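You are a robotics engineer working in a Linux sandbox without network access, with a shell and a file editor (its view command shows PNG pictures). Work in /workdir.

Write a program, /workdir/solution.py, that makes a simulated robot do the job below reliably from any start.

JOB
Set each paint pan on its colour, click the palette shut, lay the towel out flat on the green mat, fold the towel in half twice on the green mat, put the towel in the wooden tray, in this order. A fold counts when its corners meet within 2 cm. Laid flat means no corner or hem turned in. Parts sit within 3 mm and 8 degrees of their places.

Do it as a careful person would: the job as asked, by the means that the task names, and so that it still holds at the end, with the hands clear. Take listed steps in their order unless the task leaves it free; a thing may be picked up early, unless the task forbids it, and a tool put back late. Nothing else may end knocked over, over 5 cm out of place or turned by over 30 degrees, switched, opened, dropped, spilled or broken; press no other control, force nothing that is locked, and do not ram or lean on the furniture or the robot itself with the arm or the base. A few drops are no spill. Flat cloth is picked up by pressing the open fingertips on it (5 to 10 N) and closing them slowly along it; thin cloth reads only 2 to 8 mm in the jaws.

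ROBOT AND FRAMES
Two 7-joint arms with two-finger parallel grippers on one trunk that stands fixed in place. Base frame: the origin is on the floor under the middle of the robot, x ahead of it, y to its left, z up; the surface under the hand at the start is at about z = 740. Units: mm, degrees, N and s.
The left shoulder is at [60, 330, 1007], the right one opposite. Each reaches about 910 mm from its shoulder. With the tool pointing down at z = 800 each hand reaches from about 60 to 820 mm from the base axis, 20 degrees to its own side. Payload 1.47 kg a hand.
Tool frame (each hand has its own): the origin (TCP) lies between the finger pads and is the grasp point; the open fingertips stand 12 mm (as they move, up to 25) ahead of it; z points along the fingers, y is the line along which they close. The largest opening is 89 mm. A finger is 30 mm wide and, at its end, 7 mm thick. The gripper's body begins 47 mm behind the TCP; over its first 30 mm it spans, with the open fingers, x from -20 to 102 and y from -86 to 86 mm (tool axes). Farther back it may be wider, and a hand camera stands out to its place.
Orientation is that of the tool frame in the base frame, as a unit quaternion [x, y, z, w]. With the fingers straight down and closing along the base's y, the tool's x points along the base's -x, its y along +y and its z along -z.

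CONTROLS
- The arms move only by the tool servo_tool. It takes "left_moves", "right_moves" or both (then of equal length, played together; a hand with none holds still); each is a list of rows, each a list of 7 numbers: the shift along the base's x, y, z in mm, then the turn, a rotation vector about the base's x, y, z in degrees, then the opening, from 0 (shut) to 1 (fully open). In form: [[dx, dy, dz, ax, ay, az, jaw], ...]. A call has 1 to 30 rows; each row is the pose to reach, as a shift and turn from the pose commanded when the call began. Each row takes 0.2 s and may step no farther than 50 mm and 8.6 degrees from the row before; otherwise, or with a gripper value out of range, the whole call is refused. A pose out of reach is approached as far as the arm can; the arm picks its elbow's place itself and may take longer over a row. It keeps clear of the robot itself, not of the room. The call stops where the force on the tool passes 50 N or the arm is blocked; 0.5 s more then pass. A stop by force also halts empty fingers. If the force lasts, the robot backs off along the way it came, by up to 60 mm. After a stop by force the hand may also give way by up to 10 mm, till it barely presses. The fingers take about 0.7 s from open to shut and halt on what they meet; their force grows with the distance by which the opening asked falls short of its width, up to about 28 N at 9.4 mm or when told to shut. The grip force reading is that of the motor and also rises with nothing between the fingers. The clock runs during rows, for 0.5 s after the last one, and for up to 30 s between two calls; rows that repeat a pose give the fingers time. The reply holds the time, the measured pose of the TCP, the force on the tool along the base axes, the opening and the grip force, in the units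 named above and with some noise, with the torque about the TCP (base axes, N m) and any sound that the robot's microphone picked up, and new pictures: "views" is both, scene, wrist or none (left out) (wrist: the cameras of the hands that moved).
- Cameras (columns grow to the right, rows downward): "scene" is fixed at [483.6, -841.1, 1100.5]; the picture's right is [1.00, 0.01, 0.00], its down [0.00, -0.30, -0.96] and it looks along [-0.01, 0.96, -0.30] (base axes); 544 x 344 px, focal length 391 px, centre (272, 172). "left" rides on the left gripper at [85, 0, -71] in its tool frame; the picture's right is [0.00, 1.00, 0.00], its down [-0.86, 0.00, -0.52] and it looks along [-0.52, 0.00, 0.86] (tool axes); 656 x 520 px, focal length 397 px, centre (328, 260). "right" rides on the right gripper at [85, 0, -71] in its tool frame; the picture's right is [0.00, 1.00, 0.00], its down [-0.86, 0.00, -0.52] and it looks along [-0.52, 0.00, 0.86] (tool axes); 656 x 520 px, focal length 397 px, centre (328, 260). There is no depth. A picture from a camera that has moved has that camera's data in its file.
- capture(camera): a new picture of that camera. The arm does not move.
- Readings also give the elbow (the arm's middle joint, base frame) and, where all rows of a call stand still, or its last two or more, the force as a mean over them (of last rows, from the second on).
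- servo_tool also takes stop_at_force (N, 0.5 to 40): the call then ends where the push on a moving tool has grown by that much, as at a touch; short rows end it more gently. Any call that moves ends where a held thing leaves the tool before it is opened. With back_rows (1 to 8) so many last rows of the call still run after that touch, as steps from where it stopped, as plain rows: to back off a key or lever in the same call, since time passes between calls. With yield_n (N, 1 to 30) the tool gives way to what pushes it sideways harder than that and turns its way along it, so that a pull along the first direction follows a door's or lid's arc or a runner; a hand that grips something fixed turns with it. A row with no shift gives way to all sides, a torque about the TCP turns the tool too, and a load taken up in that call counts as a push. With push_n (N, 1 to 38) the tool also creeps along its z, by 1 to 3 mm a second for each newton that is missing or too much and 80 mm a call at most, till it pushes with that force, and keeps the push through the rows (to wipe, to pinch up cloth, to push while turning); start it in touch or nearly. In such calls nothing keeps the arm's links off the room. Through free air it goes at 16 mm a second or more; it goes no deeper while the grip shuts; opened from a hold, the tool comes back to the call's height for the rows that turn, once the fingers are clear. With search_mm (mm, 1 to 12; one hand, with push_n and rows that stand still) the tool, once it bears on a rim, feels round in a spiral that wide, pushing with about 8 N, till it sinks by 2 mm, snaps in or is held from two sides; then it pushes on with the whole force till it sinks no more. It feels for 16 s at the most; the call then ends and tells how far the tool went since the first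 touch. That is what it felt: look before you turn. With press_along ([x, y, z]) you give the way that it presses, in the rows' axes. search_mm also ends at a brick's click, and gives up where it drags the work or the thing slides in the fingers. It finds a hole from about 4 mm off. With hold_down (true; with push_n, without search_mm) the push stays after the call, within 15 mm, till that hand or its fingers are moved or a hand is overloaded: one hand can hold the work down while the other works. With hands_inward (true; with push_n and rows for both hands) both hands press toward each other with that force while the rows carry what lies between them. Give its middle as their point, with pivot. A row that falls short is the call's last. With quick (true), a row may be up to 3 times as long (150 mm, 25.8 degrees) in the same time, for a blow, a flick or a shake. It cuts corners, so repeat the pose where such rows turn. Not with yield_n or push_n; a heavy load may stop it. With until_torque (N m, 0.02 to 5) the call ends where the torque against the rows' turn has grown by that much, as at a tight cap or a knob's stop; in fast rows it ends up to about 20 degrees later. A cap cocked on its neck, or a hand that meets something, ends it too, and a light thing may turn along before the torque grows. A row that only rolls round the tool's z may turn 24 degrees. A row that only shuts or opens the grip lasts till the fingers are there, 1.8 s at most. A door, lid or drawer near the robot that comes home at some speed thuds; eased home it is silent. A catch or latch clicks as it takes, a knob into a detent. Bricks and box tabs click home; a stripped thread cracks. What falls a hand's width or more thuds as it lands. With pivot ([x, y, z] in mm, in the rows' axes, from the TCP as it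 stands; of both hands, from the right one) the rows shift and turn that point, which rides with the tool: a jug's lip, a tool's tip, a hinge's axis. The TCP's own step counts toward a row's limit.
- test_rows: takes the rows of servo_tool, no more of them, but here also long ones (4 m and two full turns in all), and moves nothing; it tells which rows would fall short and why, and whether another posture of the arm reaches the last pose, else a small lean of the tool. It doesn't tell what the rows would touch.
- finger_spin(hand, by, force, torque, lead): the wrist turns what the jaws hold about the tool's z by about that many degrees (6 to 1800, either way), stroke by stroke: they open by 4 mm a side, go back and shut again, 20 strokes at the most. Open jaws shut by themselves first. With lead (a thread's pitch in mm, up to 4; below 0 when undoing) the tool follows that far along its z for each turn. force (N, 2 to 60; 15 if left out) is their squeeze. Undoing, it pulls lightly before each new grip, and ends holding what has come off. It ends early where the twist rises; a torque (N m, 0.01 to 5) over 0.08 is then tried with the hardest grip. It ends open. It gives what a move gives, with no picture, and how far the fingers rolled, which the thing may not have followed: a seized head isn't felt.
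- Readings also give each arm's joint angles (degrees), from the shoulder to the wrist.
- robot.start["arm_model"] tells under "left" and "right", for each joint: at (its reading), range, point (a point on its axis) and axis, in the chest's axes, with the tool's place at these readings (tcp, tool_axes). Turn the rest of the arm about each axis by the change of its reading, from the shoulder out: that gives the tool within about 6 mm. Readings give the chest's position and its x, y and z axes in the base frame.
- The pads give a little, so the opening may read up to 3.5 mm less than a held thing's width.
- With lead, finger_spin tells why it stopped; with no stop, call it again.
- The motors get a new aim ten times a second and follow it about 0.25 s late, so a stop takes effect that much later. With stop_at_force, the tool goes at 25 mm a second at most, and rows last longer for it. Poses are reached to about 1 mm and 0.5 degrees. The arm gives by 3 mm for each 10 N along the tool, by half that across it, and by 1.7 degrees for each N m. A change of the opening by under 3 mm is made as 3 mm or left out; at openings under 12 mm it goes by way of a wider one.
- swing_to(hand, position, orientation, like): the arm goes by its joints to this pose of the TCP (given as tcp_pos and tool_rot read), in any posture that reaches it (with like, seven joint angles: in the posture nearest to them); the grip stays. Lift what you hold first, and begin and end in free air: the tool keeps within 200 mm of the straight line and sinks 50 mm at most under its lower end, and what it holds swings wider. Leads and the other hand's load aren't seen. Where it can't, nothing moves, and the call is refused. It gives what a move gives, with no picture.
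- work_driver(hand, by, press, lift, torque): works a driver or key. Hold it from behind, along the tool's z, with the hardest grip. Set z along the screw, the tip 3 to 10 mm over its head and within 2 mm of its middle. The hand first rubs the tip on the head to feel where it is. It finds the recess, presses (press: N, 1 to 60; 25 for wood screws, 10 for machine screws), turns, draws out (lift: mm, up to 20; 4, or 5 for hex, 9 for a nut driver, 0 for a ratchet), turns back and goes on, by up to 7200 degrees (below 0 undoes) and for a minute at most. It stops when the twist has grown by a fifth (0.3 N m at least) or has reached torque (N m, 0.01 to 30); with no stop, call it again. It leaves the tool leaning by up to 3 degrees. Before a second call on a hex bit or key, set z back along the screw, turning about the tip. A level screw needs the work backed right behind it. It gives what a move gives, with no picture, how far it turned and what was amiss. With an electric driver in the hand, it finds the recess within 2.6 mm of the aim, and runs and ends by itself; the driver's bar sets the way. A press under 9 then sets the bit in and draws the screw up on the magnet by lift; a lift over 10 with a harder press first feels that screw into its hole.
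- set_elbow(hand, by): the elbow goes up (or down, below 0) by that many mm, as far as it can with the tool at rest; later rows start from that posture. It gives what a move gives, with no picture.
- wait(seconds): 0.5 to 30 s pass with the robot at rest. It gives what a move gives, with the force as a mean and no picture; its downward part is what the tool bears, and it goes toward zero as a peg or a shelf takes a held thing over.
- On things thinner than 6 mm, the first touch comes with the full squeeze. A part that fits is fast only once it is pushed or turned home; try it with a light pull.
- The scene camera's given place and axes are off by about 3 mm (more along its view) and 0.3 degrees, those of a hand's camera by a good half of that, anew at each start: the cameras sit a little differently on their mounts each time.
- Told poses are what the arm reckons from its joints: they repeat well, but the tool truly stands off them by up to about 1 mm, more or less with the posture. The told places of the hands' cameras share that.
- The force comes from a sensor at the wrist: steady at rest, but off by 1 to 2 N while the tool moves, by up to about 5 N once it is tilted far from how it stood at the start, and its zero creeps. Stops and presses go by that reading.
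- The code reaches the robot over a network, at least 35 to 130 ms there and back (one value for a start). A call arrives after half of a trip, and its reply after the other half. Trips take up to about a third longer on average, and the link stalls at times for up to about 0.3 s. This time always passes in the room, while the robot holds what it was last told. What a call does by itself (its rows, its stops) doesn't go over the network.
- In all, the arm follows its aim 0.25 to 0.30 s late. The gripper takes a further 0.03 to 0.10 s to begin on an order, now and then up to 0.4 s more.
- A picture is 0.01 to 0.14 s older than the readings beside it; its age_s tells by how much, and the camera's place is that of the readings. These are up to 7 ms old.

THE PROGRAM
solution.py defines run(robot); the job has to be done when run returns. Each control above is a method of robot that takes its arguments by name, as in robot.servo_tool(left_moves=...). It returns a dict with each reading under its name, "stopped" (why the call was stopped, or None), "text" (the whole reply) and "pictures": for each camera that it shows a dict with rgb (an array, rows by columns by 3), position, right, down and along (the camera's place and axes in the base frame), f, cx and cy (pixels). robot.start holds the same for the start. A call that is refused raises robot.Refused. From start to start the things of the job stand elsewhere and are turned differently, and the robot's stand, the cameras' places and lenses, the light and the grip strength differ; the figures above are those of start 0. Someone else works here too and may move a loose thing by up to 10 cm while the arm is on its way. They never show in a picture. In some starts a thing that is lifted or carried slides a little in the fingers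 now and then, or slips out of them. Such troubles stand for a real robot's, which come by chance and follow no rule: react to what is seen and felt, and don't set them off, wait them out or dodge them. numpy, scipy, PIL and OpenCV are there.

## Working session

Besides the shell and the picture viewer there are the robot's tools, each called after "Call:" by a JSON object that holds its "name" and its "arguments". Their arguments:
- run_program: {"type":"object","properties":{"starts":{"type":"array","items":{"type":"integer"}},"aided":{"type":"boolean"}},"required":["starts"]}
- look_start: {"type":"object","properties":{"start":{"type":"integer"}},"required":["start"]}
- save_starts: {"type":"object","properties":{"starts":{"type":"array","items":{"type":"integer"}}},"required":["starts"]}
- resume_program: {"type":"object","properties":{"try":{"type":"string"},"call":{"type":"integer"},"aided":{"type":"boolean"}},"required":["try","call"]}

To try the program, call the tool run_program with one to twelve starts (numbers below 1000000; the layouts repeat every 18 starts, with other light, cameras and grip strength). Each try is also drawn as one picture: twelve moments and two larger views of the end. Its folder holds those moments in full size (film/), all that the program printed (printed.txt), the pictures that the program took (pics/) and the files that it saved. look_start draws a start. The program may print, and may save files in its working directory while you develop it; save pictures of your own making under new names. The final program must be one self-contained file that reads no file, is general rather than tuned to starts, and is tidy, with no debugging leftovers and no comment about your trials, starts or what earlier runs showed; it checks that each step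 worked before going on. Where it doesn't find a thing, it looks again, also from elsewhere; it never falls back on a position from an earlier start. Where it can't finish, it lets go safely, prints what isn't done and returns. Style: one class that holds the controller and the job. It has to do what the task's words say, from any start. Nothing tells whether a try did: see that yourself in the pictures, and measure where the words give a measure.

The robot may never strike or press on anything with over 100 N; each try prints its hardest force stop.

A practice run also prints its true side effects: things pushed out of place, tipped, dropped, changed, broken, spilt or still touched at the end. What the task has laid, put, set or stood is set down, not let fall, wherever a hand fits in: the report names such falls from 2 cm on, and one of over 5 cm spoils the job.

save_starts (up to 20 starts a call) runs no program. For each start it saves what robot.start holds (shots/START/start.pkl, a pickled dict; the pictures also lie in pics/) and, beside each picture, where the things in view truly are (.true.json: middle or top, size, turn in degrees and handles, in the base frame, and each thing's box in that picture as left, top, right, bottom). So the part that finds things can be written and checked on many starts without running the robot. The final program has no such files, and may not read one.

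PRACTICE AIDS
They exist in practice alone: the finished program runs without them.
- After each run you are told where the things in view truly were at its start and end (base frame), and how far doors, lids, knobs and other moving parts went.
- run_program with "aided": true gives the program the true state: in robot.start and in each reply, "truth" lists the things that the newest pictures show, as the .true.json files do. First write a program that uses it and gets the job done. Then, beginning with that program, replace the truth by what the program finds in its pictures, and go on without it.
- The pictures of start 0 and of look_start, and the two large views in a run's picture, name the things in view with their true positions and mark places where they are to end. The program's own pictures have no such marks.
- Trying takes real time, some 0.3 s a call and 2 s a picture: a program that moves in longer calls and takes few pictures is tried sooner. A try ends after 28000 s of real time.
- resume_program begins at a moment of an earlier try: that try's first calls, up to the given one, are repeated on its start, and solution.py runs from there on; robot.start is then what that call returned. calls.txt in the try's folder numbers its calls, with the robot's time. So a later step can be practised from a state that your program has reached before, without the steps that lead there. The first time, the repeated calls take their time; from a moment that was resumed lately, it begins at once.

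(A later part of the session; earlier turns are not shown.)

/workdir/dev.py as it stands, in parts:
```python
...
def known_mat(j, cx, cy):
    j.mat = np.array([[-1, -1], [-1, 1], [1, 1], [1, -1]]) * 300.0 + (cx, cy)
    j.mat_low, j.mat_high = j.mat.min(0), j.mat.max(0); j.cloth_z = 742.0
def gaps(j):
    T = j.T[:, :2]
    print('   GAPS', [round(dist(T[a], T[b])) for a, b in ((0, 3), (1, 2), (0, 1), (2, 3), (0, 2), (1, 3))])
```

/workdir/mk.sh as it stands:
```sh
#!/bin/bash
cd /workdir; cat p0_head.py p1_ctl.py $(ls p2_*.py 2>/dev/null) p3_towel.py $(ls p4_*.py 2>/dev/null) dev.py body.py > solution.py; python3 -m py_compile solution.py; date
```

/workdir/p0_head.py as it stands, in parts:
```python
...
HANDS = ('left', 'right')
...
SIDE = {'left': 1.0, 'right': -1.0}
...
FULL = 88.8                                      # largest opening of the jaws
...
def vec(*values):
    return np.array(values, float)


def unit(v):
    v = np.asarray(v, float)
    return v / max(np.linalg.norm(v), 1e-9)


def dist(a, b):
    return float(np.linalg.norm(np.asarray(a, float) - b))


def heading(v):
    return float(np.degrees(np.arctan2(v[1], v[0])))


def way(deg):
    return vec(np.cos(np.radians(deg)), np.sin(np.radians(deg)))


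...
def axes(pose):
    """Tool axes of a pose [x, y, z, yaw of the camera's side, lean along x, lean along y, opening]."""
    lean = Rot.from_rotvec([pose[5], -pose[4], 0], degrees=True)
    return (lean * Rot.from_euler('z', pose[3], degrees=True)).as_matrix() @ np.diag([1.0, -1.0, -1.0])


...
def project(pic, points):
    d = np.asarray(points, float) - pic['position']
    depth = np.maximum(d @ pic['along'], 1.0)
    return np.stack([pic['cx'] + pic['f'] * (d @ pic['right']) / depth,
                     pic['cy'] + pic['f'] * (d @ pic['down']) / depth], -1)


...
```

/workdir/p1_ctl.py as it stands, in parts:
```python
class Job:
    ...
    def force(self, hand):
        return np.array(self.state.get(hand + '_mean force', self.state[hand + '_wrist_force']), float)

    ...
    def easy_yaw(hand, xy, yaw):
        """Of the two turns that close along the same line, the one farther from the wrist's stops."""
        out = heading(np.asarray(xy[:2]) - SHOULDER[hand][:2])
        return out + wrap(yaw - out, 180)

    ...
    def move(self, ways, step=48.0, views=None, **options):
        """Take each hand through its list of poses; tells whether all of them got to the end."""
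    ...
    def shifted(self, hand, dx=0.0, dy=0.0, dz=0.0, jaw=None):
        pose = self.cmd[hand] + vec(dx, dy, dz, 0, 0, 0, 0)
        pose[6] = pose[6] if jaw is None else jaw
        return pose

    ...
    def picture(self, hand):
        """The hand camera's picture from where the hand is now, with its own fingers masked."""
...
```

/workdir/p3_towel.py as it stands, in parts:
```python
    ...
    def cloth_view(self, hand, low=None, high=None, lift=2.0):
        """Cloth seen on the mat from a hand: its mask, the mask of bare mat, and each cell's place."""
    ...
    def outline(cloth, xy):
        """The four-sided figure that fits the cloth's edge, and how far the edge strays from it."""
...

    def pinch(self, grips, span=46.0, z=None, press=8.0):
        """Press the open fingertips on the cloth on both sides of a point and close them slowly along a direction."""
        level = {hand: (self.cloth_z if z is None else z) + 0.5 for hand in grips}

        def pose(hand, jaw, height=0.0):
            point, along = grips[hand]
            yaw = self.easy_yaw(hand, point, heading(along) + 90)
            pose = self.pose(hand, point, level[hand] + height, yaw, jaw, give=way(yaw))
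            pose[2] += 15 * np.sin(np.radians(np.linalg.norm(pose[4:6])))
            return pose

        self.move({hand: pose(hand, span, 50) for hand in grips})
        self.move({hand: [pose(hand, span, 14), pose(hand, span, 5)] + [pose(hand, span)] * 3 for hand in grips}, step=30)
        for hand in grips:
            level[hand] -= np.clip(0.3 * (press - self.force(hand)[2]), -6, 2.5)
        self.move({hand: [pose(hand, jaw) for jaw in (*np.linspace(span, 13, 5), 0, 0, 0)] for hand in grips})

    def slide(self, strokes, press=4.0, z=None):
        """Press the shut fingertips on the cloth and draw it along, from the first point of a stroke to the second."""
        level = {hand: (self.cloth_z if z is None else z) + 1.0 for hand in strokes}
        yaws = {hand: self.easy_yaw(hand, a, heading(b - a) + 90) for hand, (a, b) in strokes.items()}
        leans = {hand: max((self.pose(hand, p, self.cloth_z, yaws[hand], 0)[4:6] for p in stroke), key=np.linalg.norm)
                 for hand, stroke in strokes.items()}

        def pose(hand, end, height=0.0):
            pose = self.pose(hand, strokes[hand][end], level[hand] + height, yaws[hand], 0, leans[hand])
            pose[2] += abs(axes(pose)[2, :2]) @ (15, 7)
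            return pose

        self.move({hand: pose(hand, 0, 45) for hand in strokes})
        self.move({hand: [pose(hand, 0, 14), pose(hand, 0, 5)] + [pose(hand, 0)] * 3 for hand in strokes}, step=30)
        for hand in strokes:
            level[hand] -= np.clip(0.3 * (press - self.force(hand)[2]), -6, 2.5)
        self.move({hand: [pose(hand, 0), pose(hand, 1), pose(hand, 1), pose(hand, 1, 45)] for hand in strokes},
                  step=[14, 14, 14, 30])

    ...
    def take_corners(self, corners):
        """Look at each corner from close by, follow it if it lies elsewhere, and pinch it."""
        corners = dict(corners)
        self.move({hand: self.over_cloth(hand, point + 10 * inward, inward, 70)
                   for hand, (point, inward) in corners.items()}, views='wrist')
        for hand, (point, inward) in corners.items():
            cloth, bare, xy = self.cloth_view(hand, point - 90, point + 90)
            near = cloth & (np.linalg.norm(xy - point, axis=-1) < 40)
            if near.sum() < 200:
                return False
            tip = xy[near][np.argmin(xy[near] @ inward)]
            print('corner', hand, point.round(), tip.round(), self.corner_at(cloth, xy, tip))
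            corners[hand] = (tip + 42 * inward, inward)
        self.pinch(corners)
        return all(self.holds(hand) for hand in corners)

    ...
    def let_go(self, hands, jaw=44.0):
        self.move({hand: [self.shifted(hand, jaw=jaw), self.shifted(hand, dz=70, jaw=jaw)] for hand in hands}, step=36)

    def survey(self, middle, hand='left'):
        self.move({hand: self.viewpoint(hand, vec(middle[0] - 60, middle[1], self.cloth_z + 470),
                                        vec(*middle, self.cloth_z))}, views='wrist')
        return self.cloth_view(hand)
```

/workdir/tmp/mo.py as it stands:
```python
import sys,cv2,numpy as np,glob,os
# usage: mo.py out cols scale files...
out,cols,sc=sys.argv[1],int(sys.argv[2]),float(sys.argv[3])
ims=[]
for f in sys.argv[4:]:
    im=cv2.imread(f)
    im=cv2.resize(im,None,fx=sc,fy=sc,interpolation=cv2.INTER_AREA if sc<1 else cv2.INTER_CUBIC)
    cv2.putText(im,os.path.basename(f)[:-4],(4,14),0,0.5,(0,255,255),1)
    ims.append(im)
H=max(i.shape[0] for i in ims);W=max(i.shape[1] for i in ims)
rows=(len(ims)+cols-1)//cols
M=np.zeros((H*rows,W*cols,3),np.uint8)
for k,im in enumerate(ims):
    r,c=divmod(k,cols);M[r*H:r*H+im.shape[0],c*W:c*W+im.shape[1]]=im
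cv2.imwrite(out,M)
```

Call:
{"name": "run_program", "arguments": {"starts": [17]}}

```text
start 17: the program ran to its end; ended at 104 s after 43 calls; force stops 0; side effects: none; picture: runs/018_start17/film.png
truly, at the start (base frame, mm): pocket palette middle [465.0, -10.0, 745.0], turned -90.0 degrees; paint pan middle [554.0, 90.0, 747.0], turned 70.0 degrees; paint pan middle [619.0, 84.0, 747.0], turned -86.0 degrees; paint pan middle [592.0, -210.0, 747.0], turned -66.0 degrees; paint pan middle [634.0, -33.0, 747.0], turned 32.0 degrees; paint pan middle [531.0, 22.0, 747.0], turned 47.0 degrees; paint pan middle [610.0, 27.0, 747.0], turned -96.0 degrees; paint pan middle [581.0, -72.0, 747.0], turned -79.0 degrees; palette lid middle [562.0, -146.0, 750.0], turned 2.0 degrees; towel middle [758.0, 4.0, 759.0], its own corners [[744.0, 9.0, 741.0], [821.0, -92.0, 742.0], [775.0, -38.0, 787.0], [681.0, 112.0, 743.0]], 26% lying open; green mat top [490.0, 405.0, 742.0], turned 90.0 degrees; cloth tray top [318.0, -50.0, 745.0], turned -90.0 degrees; wooden tray middle [318.0, -50.0, 752.0], turned -90.0 degrees
truly, at the end (base frame, mm): pocket palette middle [465.0, -10.0, 745.0], turned -90.0 degrees; paint pan middle [554.0, 90.0, 747.0], turned 70.0 degrees; paint pan middle [619.0, 84.0, 747.0], turned -86.0 degrees; paint pan middle [592.0, -210.0, 747.0], turned -66.0 degrees; paint pan middle [634.0, -33.0, 747.0], turned 32.0 degrees; paint pan middle [531.0, 22.0, 747.0], turned 47.0 degrees; paint pan middle [610.0, 27.0, 747.0], turned -96.0 degrees; paint pan middle [581.0, -72.0, 747.0], turned -79.0 degrees; palette lid middle [562.0, -146.0, 750.0], turned 2.0 degrees; towel middle [758.0, 4.0, 759.0], its own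 corners [[744.0, 9.0, 741.0], [821.0, -92.0, 742.0], [775.0, -38.0, 787.0], [681.0, 112.0, 743.0]], 26% lying open; green mat top [490.0, 405.0, 742.0], turned 90.0 degrees; cloth tray top [318.0, -50.0, 745.0], turned -90.0 degrees; wooden tray middle [318.0, -50.0, 752.0], turned -90.0 degrees
77.3 +2.7 real 5] l 618.6 288.7 804.7 89.8 0 -20 46 F[0.1, 0.2, -0.1] g0.1 r 619.5 152.8 804.7 -90.1 -0.1 20.2 46 F[-0.1, -0.1, 0.1] g0.2
   elbows [253.1, 319.0, 1234.0] [229.1, -92.9, 1067.9]
== y170 0
[33 servo t=80.2 +2.9 real 6] l 519.9 480 922.9 90 -0.2 0 46 F[0.0, 0.2, -0.1] g0.1 r 379.9 -0.3 923.2 -90.1 0.1 0.1 46 F[-0.2, 0.1, 0.1] g0.0
[34 servo t=81.6 +1.4 real 3] l 449.8 374.8 794.7 90 -0.1 0.1 46 F[0.3, 0.2, -0.3] g0.1 r 450.4 65.1 795.2 -90.1 -0.2 0 46 F[0.1, 0.1, 0.2] g0.1
[35 servo t=83.5 +1.9 real 2] l 449.7 306.1 795.6 90 -0.2 0 46 F[0.2, 0.1, -0.2] g0.0 r 449.9 134.5 795 -90.1 0.1 0.1 46 F[-0.1, 0.0, 0.0] g0.1
[36 servo t=85.0 +1.5 real 2] l 448.8 306.4 979.7 90 0.1 0.1 46 F[0.0, 0.0, -0.3] g0.0 r 449.7 134 980.3 -90.1 0.1 0.1 46 F[-0.2, 0.1, 0.0] g0.0
[37 servo t=86.8 +1.8 real 2] l 620.5 306 806 90 -0.2 0 46 F[0.0, 0.2, 0.3] g0.0 r 618.3 134 806.9 -89.7 -0 7.1 46 F[-0.4, 0.8, 0.6] g0.0
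   elbows [246.9, 298.1, 1237.0] [246.9, -103.1, 1055.0]
== x270 0
[38 servo t=90.1 +3.3 real 3] l 519 480.9 923.4 -0.3 0.5 -0.2 46 F[0.1, 0.2, -0.2] g0.1 r 379.8 -0.7 923.5 -90.2 0.2 0.3 46 F[-0.1, 0.1, 0.3] g0.1
[39 servo t=92.4 +2.3 real 3] l 622.9 380.7 838.9 -0.2 0.5 -0.1 46 F[0.2, 0.3, 0.0] g0.0 r 305.6 213 840.3 -148.4 0.3 0.2 46 F[0.0, 0.3, 0.1] g0.0 right hand out of reach, approached as far as the arm can: row 8 (row 8: joint 7 at its end (1 is at the shoulder); short by 8.0 mm and 2.0 degrees)
   elbows [235.9, 338.9, 1246.8] [-24.9, -45.0, 1015.9]
== x270 15
[40 servo t=95.5 +3.1 real 3] l 519.7 480.2 922.1 -0.1 -0.3 0.2 46 F[0.2, 0.1, -0.3] g0.1 r 379.6 0 923.7 -89.8 0.2 0 46 F[0.0, 0.1, 0.2] g0.1
[41 servo t=98.0 +2.5 real 3] l 627.6 380.4 836.5 0.1 -10.2 0.3 46 F[0.2, 0.1, -0.3] g0.1 r 304.9 203.4 844.3 -145 9 -0 46 F[-0.4, 0.1, 0.1] g0.3 right hand out of reach, approached as far as the arm can: row 8 (row 8: joint 7 at its end (1 is at the shoulder); short by 20.0 mm and 5.0 degrees)
   elbows [269.0, 348.9, 1218.1] [-61.9, -67.0, 1076.0]
== x370 10
[42 servo t=100.3 +2.3 real 2] l 518.8 479.5 923 -0.1 -0.2 -0.2 46 F[0.2, 0.2, 0.0] g0.0 r 379.8 -0.7 922.9 -90 -0.1 0.1 46 F[-0.1, 0.2, 0.2] g0.1
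[43 servo t=103.7 +3.4 real 3] l 629.6 374.6 848.2 0.1 -5.8 -0.3 46 F[0.1, 0.2, -0.2] g0.0 r 273.9 167.9 851.6 -140.8 5.8 0.1 46 F[0.1, 0.0, 0.0] g0.0 right hand out of reach, approached as far as the arm can: row 7 (row 7: the arm would meet the robot's body; short by 8.0 mm and 2.0 degrees)
   elbows [253.9, 347.8, 1232.1] [-57.8, -113.0, 1173.2]
```

```bash
cd /workdir; R=$(ls -dt runs/* | head -1); sed -E 's/F\[[^]]*\] g[0-9.]+//g; s/ real [0-9]+//; s/out of reach, approached as far as the arm can//g' $R/printed.txt | grep -E "==|row|elbows" | cut -c1-260
```

```text
== x120 15
[5 servo t=18.5 +3.3] l 556.7 380.2 836.3 -0 -10 0.2 46  r 332.5 209.8 841 -147.6 9.6 -0.1 46  right hand : row 8 (row 8: joint 7 at its end (1 is at the shoulder); short by 10.0 mm and 3.0 degrees)
   elbows [223.0, 287.2, 1252.0] [-40.9, -52.1, 1040.9]
== x120 25
[7 servo t=24.6 +3.0] l 561.1 379.5 837.1 0.1 -16.8 -0.2 46  r 330.3 203.3 843.3 -144.8 15.2 -0 46  right hand : row 8 (row 8: joint 7 at its end (1 is at the shoulder); short by 20.0 mm and 5.0 degrees)
   elbows [243.0, 335.0, 1241.9] [-62.0, -67.1, 1074.0]
== d120 10
   elbows [255.0, 300.0, 1229.8] [96.9, -44.1, 1082.0]
== d120 20
   elbows [278.1, 310.0, 1209.0] [58.9, -42.1, 1081.1]
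== y120 0
   elbows [245.2, 289.0, 1237.0] [250.1, -106.0, 1052.0]
== y120 10
   elbows [247.0, 307.0, 1238.0] [249.9, -105.0, 1051.1]
== y120 20
   elbows [253.1, 319.0, 1234.0] [229.1, -92.9, 1067.9]
== y170 0
   elbows [246.9, 298.1, 1237.0] [246.9, -103.1, 1055.0]
== x270 0
[39 servo t=92.4 +2.3] l 622.9 380.7 838.9 -0.2 0.5 -0.1 46  r 305.6 213 840.3 -148.4 0.3 0.2 46  right hand : row 8 (row 8: joint 7 at its end (1 is at the shoulder); short by 8.0 mm and 2.0 degrees)
   elbows [235.9, 338.9, 1246.8] [-24.9, -45.0, 1015.9]
== x270 15
[41 servo t=98.0 +2.5] l 627.6 380.4 836.5 0.1 -10.2 0.3 46  r 304.9 203.4 844.3 -145 9 -0 46  right hand : row 8 (row 8: joint 7 at its end (1 is at the shoulder); short by 20.0 mm and 5.0 degrees)
   elbows [269.0, 348.9, 1218.1] [-61.9, -67.0, 1076.0]
== x370 10
[43 servo t=103.7 +3.4] l 629.6 374.6 848.2 0.1 -5.8 -0.3 46  r 273.9 167.9 851.6 -140.8 5.8 0.1 46  right hand : row 7 (row 7: the arm would meet the robot's body; short by 8.0 mm and 2.0 degrees)
   elbows [253.9, 347.8, 1232.1] [-57.8, -113.0, 1173.2]
```

```bash
cd /workdir && python3 - <<'E'
s=open('p3_towel.py').read()
a=s.index("    def pinch("); b=s.index("    def slide(")
s=s[:a]+'''    def flush(self, hand, point, z, yaw, jaw, tilt=0.0):
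        """The pose with both fingertips on the level z; with a tilt, only their corners on the camera's side."""
        pose = self.pose(hand, point, z, yaw, jaw, -tilt * way(yaw), give=way(yaw))
        pose[2] += 15 * abs(axes(pose)[2, 0])
        return pose

    def pinch(self, grips, span=46.0, z=None, press=8.0, tilt=0.0):
        """Press the open fingertips on the cloth on both sides of a point and close them slowly along it."""
        level = {hand: (self.cloth_z if z is None else z) for hand in grips}

        def pose(hand, jaw, height=0.0):
            point, yaw = grips[hand]
            return self.flush(hand, point, level[hand] + height, yaw, jaw, tilt)

        self.move({hand: pose(hand, span, 50) for hand in grips})
        self.move({hand: [pose(hand, span, 14), pose(hand, span, 5)] + [pose(hand, span)] * 3 for hand in grips}, step=30)
        for hand in grips:
            level[hand] -= np.clip(0.3 * (press - self.force(hand)[2]), -6, 6)
        self.move({hand: [pose(hand, jaw) + vec(0.3 * (k % 2), 0, 0, 0, 0, 0, 0) for k, jaw in enumerate((*np.linspace(span, 13, 5), 0, 0, 0))] for hand in grips})

'''+s[b:]
s=s.replace("corners[hand] = (tip + 42 * inward, inward)","corners[hand] = (tip + 42 * inward, self.easy_yaw(hand, tip, heading(inward) + 90))")
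open('p3_towel.py','w').write(s)
E
cat > body.py <<'E'
def run(robot):
    j = Job(robot)
    known_mat(j, 490, 305)
    q, _ = j.outline(*j.cloth_view('left')[::2]); print(q)
    R, L = (q[0] + q[1]) / 2, (q[2] + q[3]) / 2
    u = unit(L - R); half = dist(L, R) / 2 - 16; c0 = (L + R) / 2; a0 = heading(u)
    yaw = lambda k, a: a if k == 'left' else a - 180
    j.pinch({k: (c0 + SIDE[k] * half * u, yaw(k, a0)) for k in HANDS})
    P = lambda c, a, h: {k: j.pose(k, c + SIDE[k] * (half + 1.5) * way(a), 742 + h, yaw(k, a)) for k in HANDS}
    def go(ps, **kw):
        j.move({h: [p[h] for p in ps] for h in HANDS}, **kw)
    n = way(45); S = vec(480, 300) - 62 * n
    go([P(c0, a0, 100), P(c0, a0, 165), P(S + 190 * n, 135, 170), P(S + 190 * n, 135, 170), P(S + 110 * n, 135, 100), P(S + 40 * n, 135, 35), P(S, 135, 5)], step=25)
    j.let_go(HANDS, 30)
    j.move({'right': j.pose('right', (450, -200), 950)})
    cloth, bare, xy = j.survey((480, 300)); gaps(j)
    q, st = j.outline(cloth, xy); print(q, st)
E
./mk.sh
```

```text
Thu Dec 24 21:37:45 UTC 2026
```

Call:
{"name": "resume_program", "arguments": {"try": "014_start0", "call": 63, "aided": true}}

```text
start 0: the program ran to its end; ended at 176 s after 8 calls; force stops 0; side effects: none; picture: runs/019_start0/film.png
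truly, at the start (base frame, mm): pocket palette middle [465.0, -110.0, 745.0], turned -90.0 degrees; paint pan middle [521.0, -86.0, 747.0], turned -2.0 degrees; paint pan middle [461.0, -230.0, 747.0], turned 122.0 degrees; paint pan middle [640.0, -126.0, 747.0], turned -105.0 degrees; paint pan middle [531.0, -196.0, 747.0], turned -78.0 degrees; paint pan middle [614.0, -45.0, 747.0], turned 100.0 degrees; paint pan middle [585.0, -139.0, 747.0], turned -96.0 degrees; paint pan middle [679.0, -187.0, 747.0], turned -143.0 degrees; palette lid middle [585.0, -259.0, 750.0], turned -178.0 degrees; towel middle [754.0, -119.0, 758.0], its own corners [[761.0, -69.0, 754.0], [821.0, -216.0, 741.0], [757.0, -147.0, 772.0], [662.0, -9.0, 741.0]], 26% lying open; green mat top [490.0, 305.0, 742.0], turned 90.0 degrees; cloth tray top [318.0, -150.0, 745.0], turned -90.0 degrees; wooden tray middle [318.0, -150.0, 752.0], turned -90.0 degrees
truly, at the end (base frame, mm): pocket palette middle [465.0, -110.0, 745.0], turned -90.0 degrees; paint pan middle [521.0, -86.0, 747.0], turned -2.0 degrees; paint pan middle [461.0, -230.0, 747.0], turned 122.0 degrees; paint pan middle [640.0, -126.0, 747.0], turned -105.0 degrees; paint pan middle [531.0, -196.0, 747.0], turned -78.0 degrees; paint pan middle [613.0, -43.0, 747.0], turned 99.0 degrees; paint pan middle [585.0, -139.0, 747.0], turned -96.0 degrees; paint pan middle [679.0, -187.0, 747.0], turned -143.0 degrees; palette lid middle [585.0, -259.0, 750.0], turned -178.0 degrees; towel middle [482.0, 300.0, 744.0], its own corners [[666.0, 209.0, 763.0], [388.0, 465.0, 745.0], [388.0, 482.0, 746.0], [663.0, 206.0, 743.0]], 52% lying open; green mat top [490.0, 305.0, 742.0], turned 90.0 degrees; cloth tray top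 [318.0, -150.0, 745.0], turned -90.0 degrees; wooden tray middle [318.0, -150.0, 752.0], turned -90.0 degrees
[[383.73294067  45.13511658]
 [681.68505859  51.97256851]
 [679.77398682 445.42114258]
 [387.63781738 442.24642944]]
[1 servo t=143.0 +5.1 real 8] l 529.8 421.5 827.1 86 1.2 0.4 49.6 F[0.2, 0.2, -0.2] g0.1 r 529.9 52.8 822.6 -82.7 0.1 -0.1 44 F[0.2, 0.2, 0.3] g0.1
[2 servo t=144.4 +1.4 real 3] l 533.9 428 815 89.8 0.1 -0.1 45.6 F[0.0, 0.0, 0.1] g0.0 r 532.9 64.7 815.3 -90.5 -0 -0.2 46.8 F[-0.1, 0.1, 0.1] g0.1
[3 servo t=146.8 +2.4 real 12] l 534.2 429 767 89.8 0.2 -0 46 F[-1.1, 0.0, 4.9] g0.8 r 533.1 64.4 767 -90.4 0.1 -0.1 46 F[0.1, 0.3, 2.6] g0.7
[4 servo t=159.3 +12.5 real 49] l 534.4 429 768.3 90.2 0.3 0 2.8 F[-1.6, -0.1, 6.5] g6.4 r 533.3 64.9 768.3 -90.5 0.2 -0.1 2.4 F[-0.8, 0.0, 5.8] g28.0
[5 servo t=166.6 +7.3 real 56] l 306.6 385.6 771.9 134.9 -0.1 0.1 2.8 F[0.3, 0.0, 0.5] g5.9 r 565.4 126.5 771.6 -45.2 0.1 -0 2.4 F[-0.1, 0.2, -0.1] g27.8
[6 servo t=169.1 +2.5 real 7] l 306.7 386.3 841.5 134.9 -0.1 0.1 30 F[0.0, -0.1, 0.1] g0.1 r 565.8 126.7 841.5 -45.2 0.1 -0 30.4 F[-0.2, 0.2, 0.1] g0.0
[7 servo t=172.1 +3.0 real 4] r 451.3 -199.6 974.8 -45.2 0.1 -0 30.4 F[-0.2, 0.1, -0.1] g0.0
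[8 servo t=176.4 +4.3 real 6] l 378.8 299.4 1109 -0.2 28.2 -0.1 88.4 F[-0.5, -0.2, -0.6] g0.0
    TOWEL [[666, 209, 763], [388, 465, 745], [388, 482, 746], [663, 206, 743]] 0.52 763.0
   GAPS [4, 17, 378, 390, 390, 378]
[[567.85113525 106.14886475]
 [676.33398438 210.11201477]
 [394.59460449 493.68066406]
 [284.65982056 389.34017944]] 11.62699338847359
```

```bash
cd /workdir && cat >> dev.py <<'E'
def snap(j, hand, tag, target, r=110, flip=False):
    pic = j.picture(hand)
    u, v = project(pic, target).astype(int)
    im = cv2.copyMakeBorder(pic['rgb'][:, :, ::-1].copy(), 300, 300, 300, 300, 0)
    im = im[v + 300 - r:v + 300 + r, u + 300 - int(1.3 * r):u + 300 + int(1.3 * r)]
    cv2.imwrite(f's_{tag}.png', im[::-1, ::-1] if flip else im)
E
cat > body.py <<'E'
def run(robot):
    j = Job(robot)
    known_mat(j, 490, 305)
    C = vec(655, 425)
    def looks(n):
        for k, a in enumerate((0, 90)):
            j.move({'left': [j.shifted('left', dz=40), j.pose('left', C + way(a) * 20, 770, a, FULL, -28 * way(a))]}, views='wrist')
            snap(j, 'left', f'{n}{k}', vec(*C, 745), flip=True)
        j.move({'left': [j.shifted('left', dz=40), j.pose('left', C - way(90) * 30, 770, 90, FULL)]}, views='wrist')
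        snap(j, 'left', f'{n}2', vec(*C, 745), flip=True)
    looks(0)
    for p in [(632, 428), (646, 428), (658, 428)]:
        ps = lambda h: j.pose('left', p, 742 + h, 90, 0)
        j.move({'left': [ps(25), ps(8), ps(2)] + [ps(-2)] * 10 + [ps(25)]}, step=30)
    looks(1)
E
./mk.sh
```

```text
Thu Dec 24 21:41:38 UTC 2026
```

Call:
{"name": "resume_program", "arguments": {"try": "014_start0", "call": 63, "aided": true}}

```text
start 0: the program ran to its end; ended at 168 s after 9 calls; force stops 0; side effects: none; picture: runs/020_start0/film.png
truly, at the start (base frame, mm): pocket palette middle [465.0, -110.0, 745.0], turned -90.0 degrees; paint pan middle [521.0, -86.0, 747.0], turned -2.0 degrees; paint pan middle [461.0, -230.0, 747.0], turned 122.0 degrees; paint pan middle [640.0, -126.0, 747.0], turned -105.0 degrees; paint pan middle [531.0, -196.0, 747.0], turned -78.0 degrees; paint pan middle [614.0, -45.0, 747.0], turned 100.0 degrees; paint pan middle [585.0, -139.0, 747.0], turned -96.0 degrees; paint pan middle [679.0, -187.0, 747.0], turned -143.0 degrees; palette lid middle [585.0, -259.0, 750.0], turned -178.0 degrees; towel middle [754.0, -119.0, 758.0], its own corners [[761.0, -69.0, 754.0], [821.0, -216.0, 741.0], [757.0, -147.0, 772.0], [662.0, -9.0, 741.0]], 26% lying open; green mat top [490.0, 305.0, 742.0], turned 90.0 degrees; cloth tray top [318.0, -150.0, 745.0], turned -90.0 degrees; wooden tray middle [318.0, -150.0, 752.0], turned -90.0 degrees
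truly, at the end (base frame, mm): pocket palette middle [465.0, -110.0, 745.0], turned -90.0 degrees; paint pan middle [521.0, -86.0, 747.0], turned -2.0 degrees; paint pan middle [461.0, -230.0, 747.0], turned 122.0 degrees; paint pan middle [640.0, -126.0, 747.0], turned -105.0 degrees; paint pan middle [531.0, -196.0, 747.0], turned -78.0 degrees; paint pan middle [613.0, -43.0, 747.0], turned 99.0 degrees; paint pan middle [585.0, -139.0, 747.0], turned -96.0 degrees; paint pan middle [679.0, -187.0, 747.0], turned -143.0 degrees; palette lid middle [585.0, -259.0, 750.0], turned -178.0 degrees; towel middle [533.0, 245.0, 743.0], its own corners [[681.0, 50.0, 747.0], [660.0, 429.0, 743.0], [394.0, 438.0, 743.0], [394.0, 53.0, 752.0]], 99% lying open; green mat top [490.0, 305.0, 742.0], turned 90.0 degrees; cloth tray top [318.0, -150.0, 745.0], turned -90.0 degrees; wooden tray middle [318.0, -150.0, 752.0], turned -90.0 degrees; folded t-shirt middle [510.0, 762.0, 771.0], turned -89.0 degrees; folded t-shirt middle [518.0, 767.0, 750.0], turned -91.0 degrees; craft basket middle [765.0, 795.0, 775.0], turned -90.0 degrees
[1 servo t=140.8 +2.9 real 7] l 679.3 424 783.7 -0.2 -17.8 1.5 88.8 F[1.7, -0.1, 1.6] g0.2
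    TOWEL [[681, 50, 747], [657, 431, 743], [394, 438, 743], [394, 53, 752]] 0.99 752.0
[2 servo t=144.3 +3.5 real 5] l 655.3 451 781.4 90.1 0 -28 88.8 F[0.0, 0.2, -0.5] g0.1
    TOWEL [[681, 50, 747], [657, 431, 743], [394, 438, 743], [394, 53, 752]] 0.99 752.0
[3 servo t=146.7 +2.4 real 4] l 655.5 395.2 781.7 90.2 0.2 -0.1 88.8 F[0.1, -0.1, 0.1] g0.0
    TOWEL [[681, 50, 747], [657, 431, 743], [394, 438, 743], [394, 53, 752]] 0.99 752.0
[4 servo t=151.2 +4.5 real 10] l 632.2 428.8 791.7 90 0.2 0.1 0 F[0.3, 0.1, 0.1] g22.5
[5 servo t=154.8 +3.6 real 10] l 646.6 428.5 791.6 90 0.2 0.1 0 F[-0.1, -0.2, -0.1] g22.6
[6 servo t=158.4 +3.6 real 19] l 658.5 428.1 791.4 90 0.2 0.1 0 F[0.0, 0.0, 0.0] g22.9
[7 servo t=161.7 +3.3 real 9] l 679.1 424.6 781.9 0 -17.8 1.6 88.4 F[0.4, -0.5, 0.4] g0.0
    TOWEL [[681, 50, 747], [660, 429, 743], [394, 438, 743], [394, 53, 752]] 0.99 752.0
[8 servo t=165.1 +3.4 real 7] l 655.4 451.1 780.6 90.1 0.2 -27.7 88.4 F[0.2, 0.4, -0.5] g0.1
    TOWEL [[681, 50, 747], [660, 429, 743], [394, 438, 743], [394, 53, 752]] 0.99 752.0
[9 servo t=167.6 +2.5 real 6] l 654.3 396.4 781 90.2 -0 0.3 88.4 F[0.0, -0.1, 0.2] g0.0
    TOWEL [[681, 50, 747], [660, 429, 743], [394, 438, 743], [394, 53, 752]] 0.99 752.0
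```

```bash
cd /workdir; R=$(ls -dt runs/* | head -1); python3 tmp/mo.py tmp/a.png 3 1.6 $R/s_*.png
```

```text
(no output)
```

View /workdir/tmp/a.png

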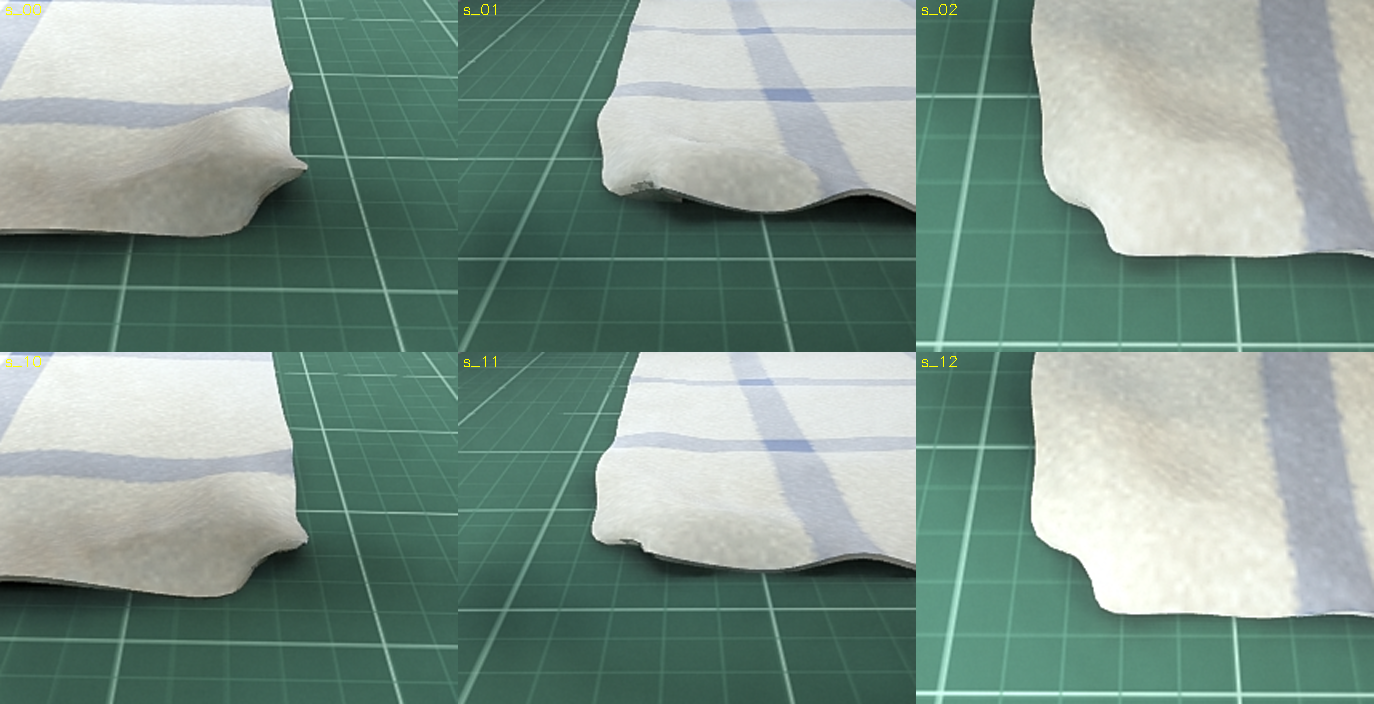

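```bash
cd /workdir && python3 - <<'E'
s=open('p3_towel.py').read()
s=s.replace("pose(hand, jaw) + vec(0.3 * (k % 2), 0, 0, 0, 0, 0, 0)","pose(hand, jaw) + vec(*way(grips[hand][1]) * 1.2 * (k % 2), 0, 0, 0, 0, 0)")
open('p3_towel.py','w').write(s)
E
cat > body.py <<'E'
def run(robot):
    j = Job(robot)
    known_mat(j, 490, 305)
    q, _ = j.outline(*j.cloth_view('left')[::2]); print(q)
    S, E = (q[0] + q[3]) / 2, (q[1] + q[2]) / 2
    n = unit(E - S); a = heading(n); u = way(a + 90)
    ps = lambda d, h, tilt=0: j.flush('left', E - d * n, 742 + h, a, 46, tilt)
    j.move({'left': ps(16, 50), 'right': j.flush('right', S - 40 * n, 830, a - 180, 46)})
    j.move({'left': [ps(16, 14), ps(16, 7)] + [ps(16, 2)] * 3}, step=30)
    h = 2 - np.clip(0.3 * (3 - j.force('left')[2]), -6, 6)
    j.move({'left': [ps(16, h), ps(44, h), ps(44, 15), ps(10, 50)]}, step=14, views='wrist')
    snap(j, 'left', 'a', vec(*E, 745))
    G = {'left': E - 22 * n, 'right': S + 17 * n}
    j.pinch({'left': (G['left'], a), 'right': (G['right'], a - 180)}, tilt=10)
    P = lambda s, h: {k: j.flush(k, G[k] + s * u, 742 + h, a - 180 * (k == 'right'), 0, 10) for k in HANDS}
    def go(ps, **kw):
        j.move({h: [p[h] for p in ps] for h in HANDS}, **kw)
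    go([P(0, 100), P(-40, 215), P(-40, 215), P(-40, 215)], step=30, views='both')
    go([P(40, 145), P(150, 40), P(190, 8)], step=25)
    j.let_go(HANDS, 32)
    j.move({'right': j.pose('right', (450, -200), 950)})
    cloth, bare, xy = j.survey((420, 360)); gaps(j)
E
./mk.sh
```

```text
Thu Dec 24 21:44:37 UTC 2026
```

Call:
{"name": "resume_program", "arguments": {"try": "019_start0", "call": 71, "aided": true}}

```text
start 0: the program ran to its end; ended at 205 s after 11 calls; force stops 0; side effects: none; picture: runs/021_start0/film.png
truly, at the start (base frame, mm): pocket palette middle [465.0, -110.0, 745.0], turned -90.0 degrees; paint pan middle [521.0, -86.0, 747.0], turned -2.0 degrees; paint pan middle [461.0, -230.0, 747.0], turned 122.0 degrees; paint pan middle [640.0, -126.0, 747.0], turned -105.0 degrees; paint pan middle [531.0, -196.0, 747.0], turned -78.0 degrees; paint pan middle [614.0, -45.0, 747.0], turned 100.0 degrees; paint pan middle [585.0, -139.0, 747.0], turned -96.0 degrees; paint pan middle [679.0, -187.0, 747.0], turned -143.0 degrees; palette lid middle [585.0, -259.0, 750.0], turned -178.0 degrees; towel middle [754.0, -119.0, 758.0], its own corners [[761.0, -69.0, 754.0], [821.0, -216.0, 741.0], [757.0, -147.0, 772.0], [662.0, -9.0, 741.0]], 26% lying open; green mat top [490.0, 305.0, 742.0], turned 90.0 degrees; cloth tray top [318.0, -150.0, 745.0], turned -90.0 degrees; wooden tray middle [318.0, -150.0, 752.0], turned -90.0 degrees
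truly, at the end (base frame, mm): pocket palette middle [465.0, -110.0, 745.0], turned -90.0 degrees; paint pan middle [521.0, -86.0, 747.0], turned -2.0 degrees; paint pan middle [461.0, -230.0, 747.0], turned 122.0 degrees; paint pan middle [640.0, -126.0, 747.0], turned -105.0 degrees; paint pan middle [531.0, -196.0, 747.0], turned -78.0 degrees; paint pan middle [613.0, -43.0, 747.0], turned 99.0 degrees; paint pan middle [585.0, -139.0, 747.0], turned -96.0 degrees; paint pan middle [679.0, -187.0, 747.0], turned -143.0 degrees; palette lid middle [585.0, -259.0, 750.0], turned -178.0 degrees; towel middle [400.0, 301.0, 756.0], its own corners [[541.0, 317.0, 748.0], [476.0, 349.0, 753.0], [429.0, 259.0, 744.0], [466.0, 206.0, 743.0]], 30% lying open; green mat top [490.0, 305.0, 742.0], turned 90.0 degrees; cloth tray top [318.0, -150.0, 745.0], turned -90.0 degrees; wooden tray middle [318.0, -150.0, 752.0], turned -90.0 degrees
[[568.10211182 105.89784241]
 [676.47894287 209.93991089]
 [394.54418945 493.68518066]
 [285.19790649 388.80212402]]
[1 servo t=180.4 +4.0 real 5] l 524.3 341.1 814.8 44 0.1 0 46 F[0.2, -0.2, 0.2] g0.1 r 398.5 217.9 853.2 -136.3 0.1 0 46 F[-0.1, 0.1, 0.0] g0.1
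[2 servo t=182.2 +1.8 real 6] l 524.3 341.3 767.9 44 0.1 0 46 F[-0.5, 0.2, 3.2] g0.3
[3 servo t=184.5 +2.3 real 10] l 528.6 345.1 815.9 44 0.1 0 46 F[-0.1, 0.1, 0.1] g0.2
    TOWEL [[654, 206, 763], [375, 449, 745], [377, 466, 746], [651, 203, 743]] 0.51 763.0
[4 servo t=186.3 +1.8 real 3] l 521.8 339.9 817.6 44.1 -6.9 -7 46 F[0.2, 0.3, -0.1] g0.0 r 435 255.9 817.6 -136.2 7.3 7.1 46 F[0.0, 0.2, 0.3] g0.0
[5 servo t=188.2 +1.9 real 9] l 522.3 340.1 767.6 44.1 -6.9 -7 46 F[0.4, 0.2, 0.2] g0.1 r 435.3 256.6 769 -136.3 7.3 7 46.4 F[-0.6, -0.4, 3.1] g0.6
[6 servo t=190.5 +2.3 real 21] l 523.8 339.8 768.5 43.9 -7 -6.5 1.6 F[-1.0, -0.8, 5.2] g27.9 r 435.3 255.7 770.5 -136.2 7.5 7.5 2 F[1.2, 1.3, 3.6] g27.4
[7 servo t=193.4 +2.9 real 22] l 550 311.1 983.7 44 -7.1 -6.6 1.2 F[0.0, 0.1, 0.3] g27.8 r 462.3 227.5 983.8 -136.1 7.4 7.2 2 F[0.1, -0.0, 0.1] g28.0
    TOWEL [[561, 292, 780], [524, 290, 790], [432, 253, 743], [479, 213, 743]] 0.12 973.0
[8 servo t=196.4 +3.0 real 18] l 461.9 403 868.8 43.9 -7.1 -6.7 1.2 F[0.2, -0.1, 0.2] g28.4 r 376 316.6 871 -136.1 7.4 7.2 2 F[0.3, 0.0, 0.2] g27.8 right hand out of reach, approached as far as the arm can: row 8 (row 8: joint 7 at its end (1 is at the shoulder); short by 3.0 mm and 0.0 degrees)
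[9 servo t=198.7 +2.3 real 9] l 462.1 403.1 903.6 43.9 -7.1 -6.6 32 F[0.4, 0.0, 0.0] g0.1 r 373.8 317.1 887.6 -135.6 7.3 7.3 32 F[0.0, 0.3, 0.0] g0.1 right hand out of reach, approached as far as the arm can: row 2 (row 2: joint 7 at its end (1 is at the shoulder); short by 18.0 mm and 0.0 degrees)
[10 servo t=202.5 +3.8 real 8] r 450.8 -199.7 974.8 -135.5 0 -0.1 32 F[0.0, 0.0, 0.2] g0.1
[11 servo t=204.9 +2.4 real 6] l 319.1 360 1109.1 -0.1 28.4 -0.3 88.8 F[-0.4, -0.3, -0.9] g0.0
    TOWEL [[541, 317, 748], [476, 349, 753], [429, 259, 744], [466, 206, 743]] 0.3 802.0
   GAPS [134, 102, 72, 65, 126, 143]
```

```bash
cd /workdir; R=$(ls -dt runs/* | head -1); ls $R/pics/*.png; python3 tmp/mo.py tmp/a.png 3 0.8 $(ls $R/pics/*.png | tail -5)
```

```text
runs/021_start0/pics/102_left.png
runs/021_start0/pics/106_left.png
runs/021_start0/pics/111_left.png
runs/021_start0/pics/111_right.png
runs/021_start0/pics/111_scene.png
runs/021_start0/pics/115_left.png
```

View /workdir/tmp/a.png

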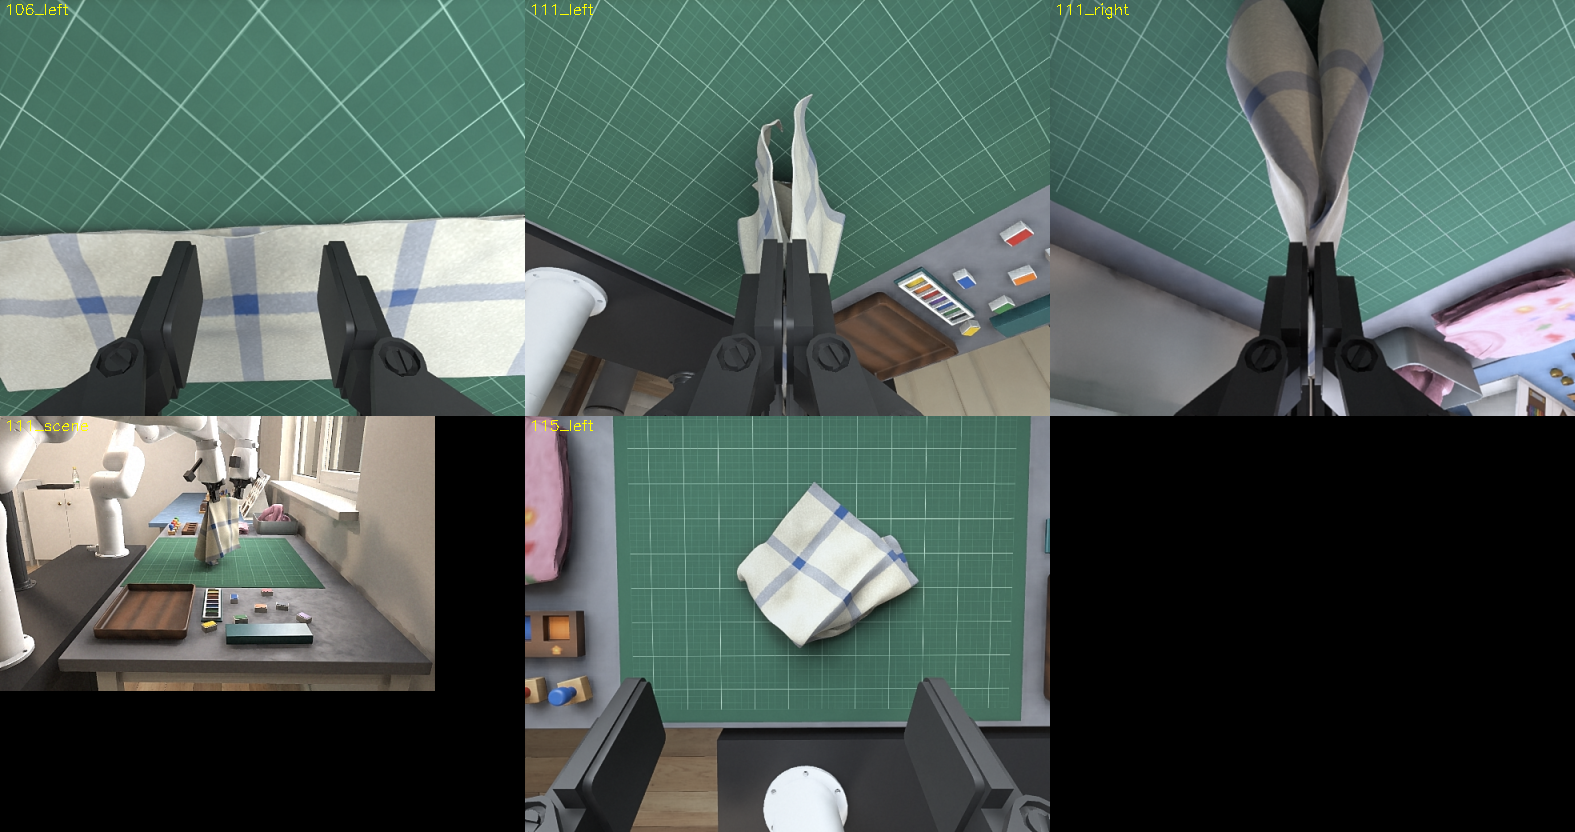

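```bash
cd /workdir && cat > body.py <<'E'
def run(robot):
    j = Job(robot)
    known_mat(j, 490, 305)
    q, _ = j.outline(*j.cloth_view('left')[::2]); print(q)
    S, E = (q[0] + q[3]) / 2, (q[1] + q[2]) / 2
    n = unit(E - S); a = heading(n); u = way(a + 90)
    for k, (s, span, press) in enumerate([(0, 84, 8), (115, 84, 22), (-115, 50, 25)]):
        G = E - 14 * n + s * u
        j.pinch({'left': (G, a)}, span=span, press=press, z=742)
        j.move({'left': j.shifted('left', dz=30)}, views='wrist')
        snap(j, 'left', f'{k}', vec(*G, 765), r=150)
        j.move({'left': [j.flush('left', G, 744, a, 0)] + [j.flush('left', G + n * 1.2 * (i % 2), 742, a, w) for i, w in enumerate(np.linspace(13, span, 5))] + [j.flush('left', G, 790, a, span)]})
E
./mk.sh
```

```text
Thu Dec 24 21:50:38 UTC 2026
```

Call:
{"name": "resume_program", "arguments": {"try": "019_start0", "call": 71}}

```text
start 0: the program ran to its end; ended at 206 s after 15 calls; force stops 0; side effects: none; picture: runs/022_start0/film.png
truly, at the start (base frame, mm): pocket palette middle [465.0, -110.0, 745.0], turned -90.0 degrees; paint pan middle [521.0, -86.0, 747.0], turned -2.0 degrees; paint pan middle [461.0, -230.0, 747.0], turned 122.0 degrees; paint pan middle [640.0, -126.0, 747.0], turned -105.0 degrees; paint pan middle [531.0, -196.0, 747.0], turned -78.0 degrees; paint pan middle [614.0, -45.0, 747.0], turned 100.0 degrees; paint pan middle [585.0, -139.0, 747.0], turned -96.0 degrees; paint pan middle [679.0, -187.0, 747.0], turned -143.0 degrees; palette lid middle [585.0, -259.0, 750.0], turned -178.0 degrees; towel middle [754.0, -119.0, 758.0], its own corners [[761.0, -69.0, 754.0], [821.0, -216.0, 741.0], [757.0, -147.0, 772.0], [662.0, -9.0, 741.0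]], 26% lying open; green mat top [490.0, 305.0, 742.0], turned 90.0 degrees; cloth tray top [318.0, -150.0, 745.0], turned -90.0 degrees; wooden tray middle [318.0, -150.0, 752.0], turned -90.0 degrees
truly, at the end (base frame, mm): pocket palette middle [465.0, -110.0, 745.0], turned -90.0 degrees; paint pan middle [521.0, -86.0, 747.0], turned -2.0 degrees; paint pan middle [461.0, -230.0, 747.0], turned 122.0 degrees; paint pan middle [640.0, -126.0, 747.0], turned -105.0 degrees; paint pan middle [531.0, -196.0, 747.0], turned -78.0 degrees; paint pan middle [613.0, -43.0, 747.0], turned 99.0 degrees; paint pan middle [585.0, -139.0, 747.0], turned -96.0 degrees; paint pan middle [679.0, -187.0, 747.0], turned -143.0 degrees; palette lid middle [585.0, -259.0, 750.0], turned -178.0 degrees; towel middle [501.0, 314.0, 746.0], its own corners [[666.0, 259.0, 757.0], [413.0, 470.0, 744.0], [417.0, 488.0, 744.0], [672.0, 243.0, 745.0]], 48% lying open; green mat top [490.0, 305.0, 742.0], turned 90.0 degrees; cloth tray top [318.0, -150.0, 745.0], turned -90.0 degrees; wooden tray middle [318.0, -150.0, 752.0], turned -90.0 degrees
[[567.92687988 106.07312012]
 [676.68054199 209.64820862]
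 [394.53475952 493.71328735]
 [285.22442627 388.77557373]]
[1 servo t=178.8 +2.4 real 3] l 525.1 342.5 805.6 43.9 0 0.3 85.6 F[0.4, -0.4, 0.1] g0.1
[2 servo t=181.2 +2.4 real 8] l 526.3 341.7 758.9 43.8 0.5 0.3 82.8 F[-0.7, -0.3, 6.6] g3.0
[3 servo t=183.7 +2.5 real 14] l 527.8 343.1 769 43.8 0.4 0.3 4.8 F[-0.6, 1.3, 9.4] g8.0
[4 servo t=184.6 +0.9 real 6] l 526.3 343.8 795.6 43.9 0.3 0.2 4.8 F[0.2, 0.6, 0.0] g7.5
[5 servo t=186.7 +2.1 real 10] l 525.3 343.5 803 43.9 0.3 0.5 84.4 F[0.0, 0.8, 0.1] g0.0
[6 servo t=188.1 +1.4 real 3] l 445.6 425.4 805.9 43.8 0.3 0.4 84.4 F[0.2, -0.3, -0.4] g0.0
[7 servo t=189.9 +1.8 real 10] l 446.4 425.5 758 43.8 0.2 0.4 85.6 F[-1.7, -0.7, 7.4] g2.8
[8 servo t=192.8 +2.9 real 27] l 450 427.2 769.2 44 0.6 0.5 12.4 F[-3.3, 1.5, 20.4] g26.2
[9 servo t=193.8 +1.0 real 7] l 446.4 426.3 791.3 44 0.3 0.2 12 F[0.3, 0.0, 0.0] g25.1
[10 servo t=195.8 +2.0 real 9] l 445.4 426.1 803.2 44 0.3 0.4 84.4 F[-0.1, 0.0, -0.2] g0.1
[11 servo t=198.3 +2.5 real 5] l 605.6 260.4 815.1 44 0.4 0 50.4 F[0.2, -0.1, 0.0] g0.1
[12 servo t=200.1 +1.8 real 4] l 605.5 260 767.1 44 0.4 0.2 50.4 F[-0.6, -0.2, 3.2] g1.2
[13 servo t=202.4 +2.3 real 11] l 608.7 260.3 769.8 43.8 0.6 0.3 8.8 F[-3.5, 1.2, 16.6] g27.1
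[14 servo t=204.0 +1.6 real 15] l 606.1 259.9 790.6 43.7 0.1 0 4 F[0.4, 0.1, -0.3] g27.8
[15 servo t=206.2 +2.2 real 20] l 604.2 258.9 813 43.9 0.4 0.2 50 F[0.2, -0.1, -0.3] g0.1
```

```bash
cd /workdir; R=$(ls -dt runs/* | head -1); python3 tmp/mo.py tmp/a.png 3 1.2 $R/s_*.png
```

```text
(no output)
```

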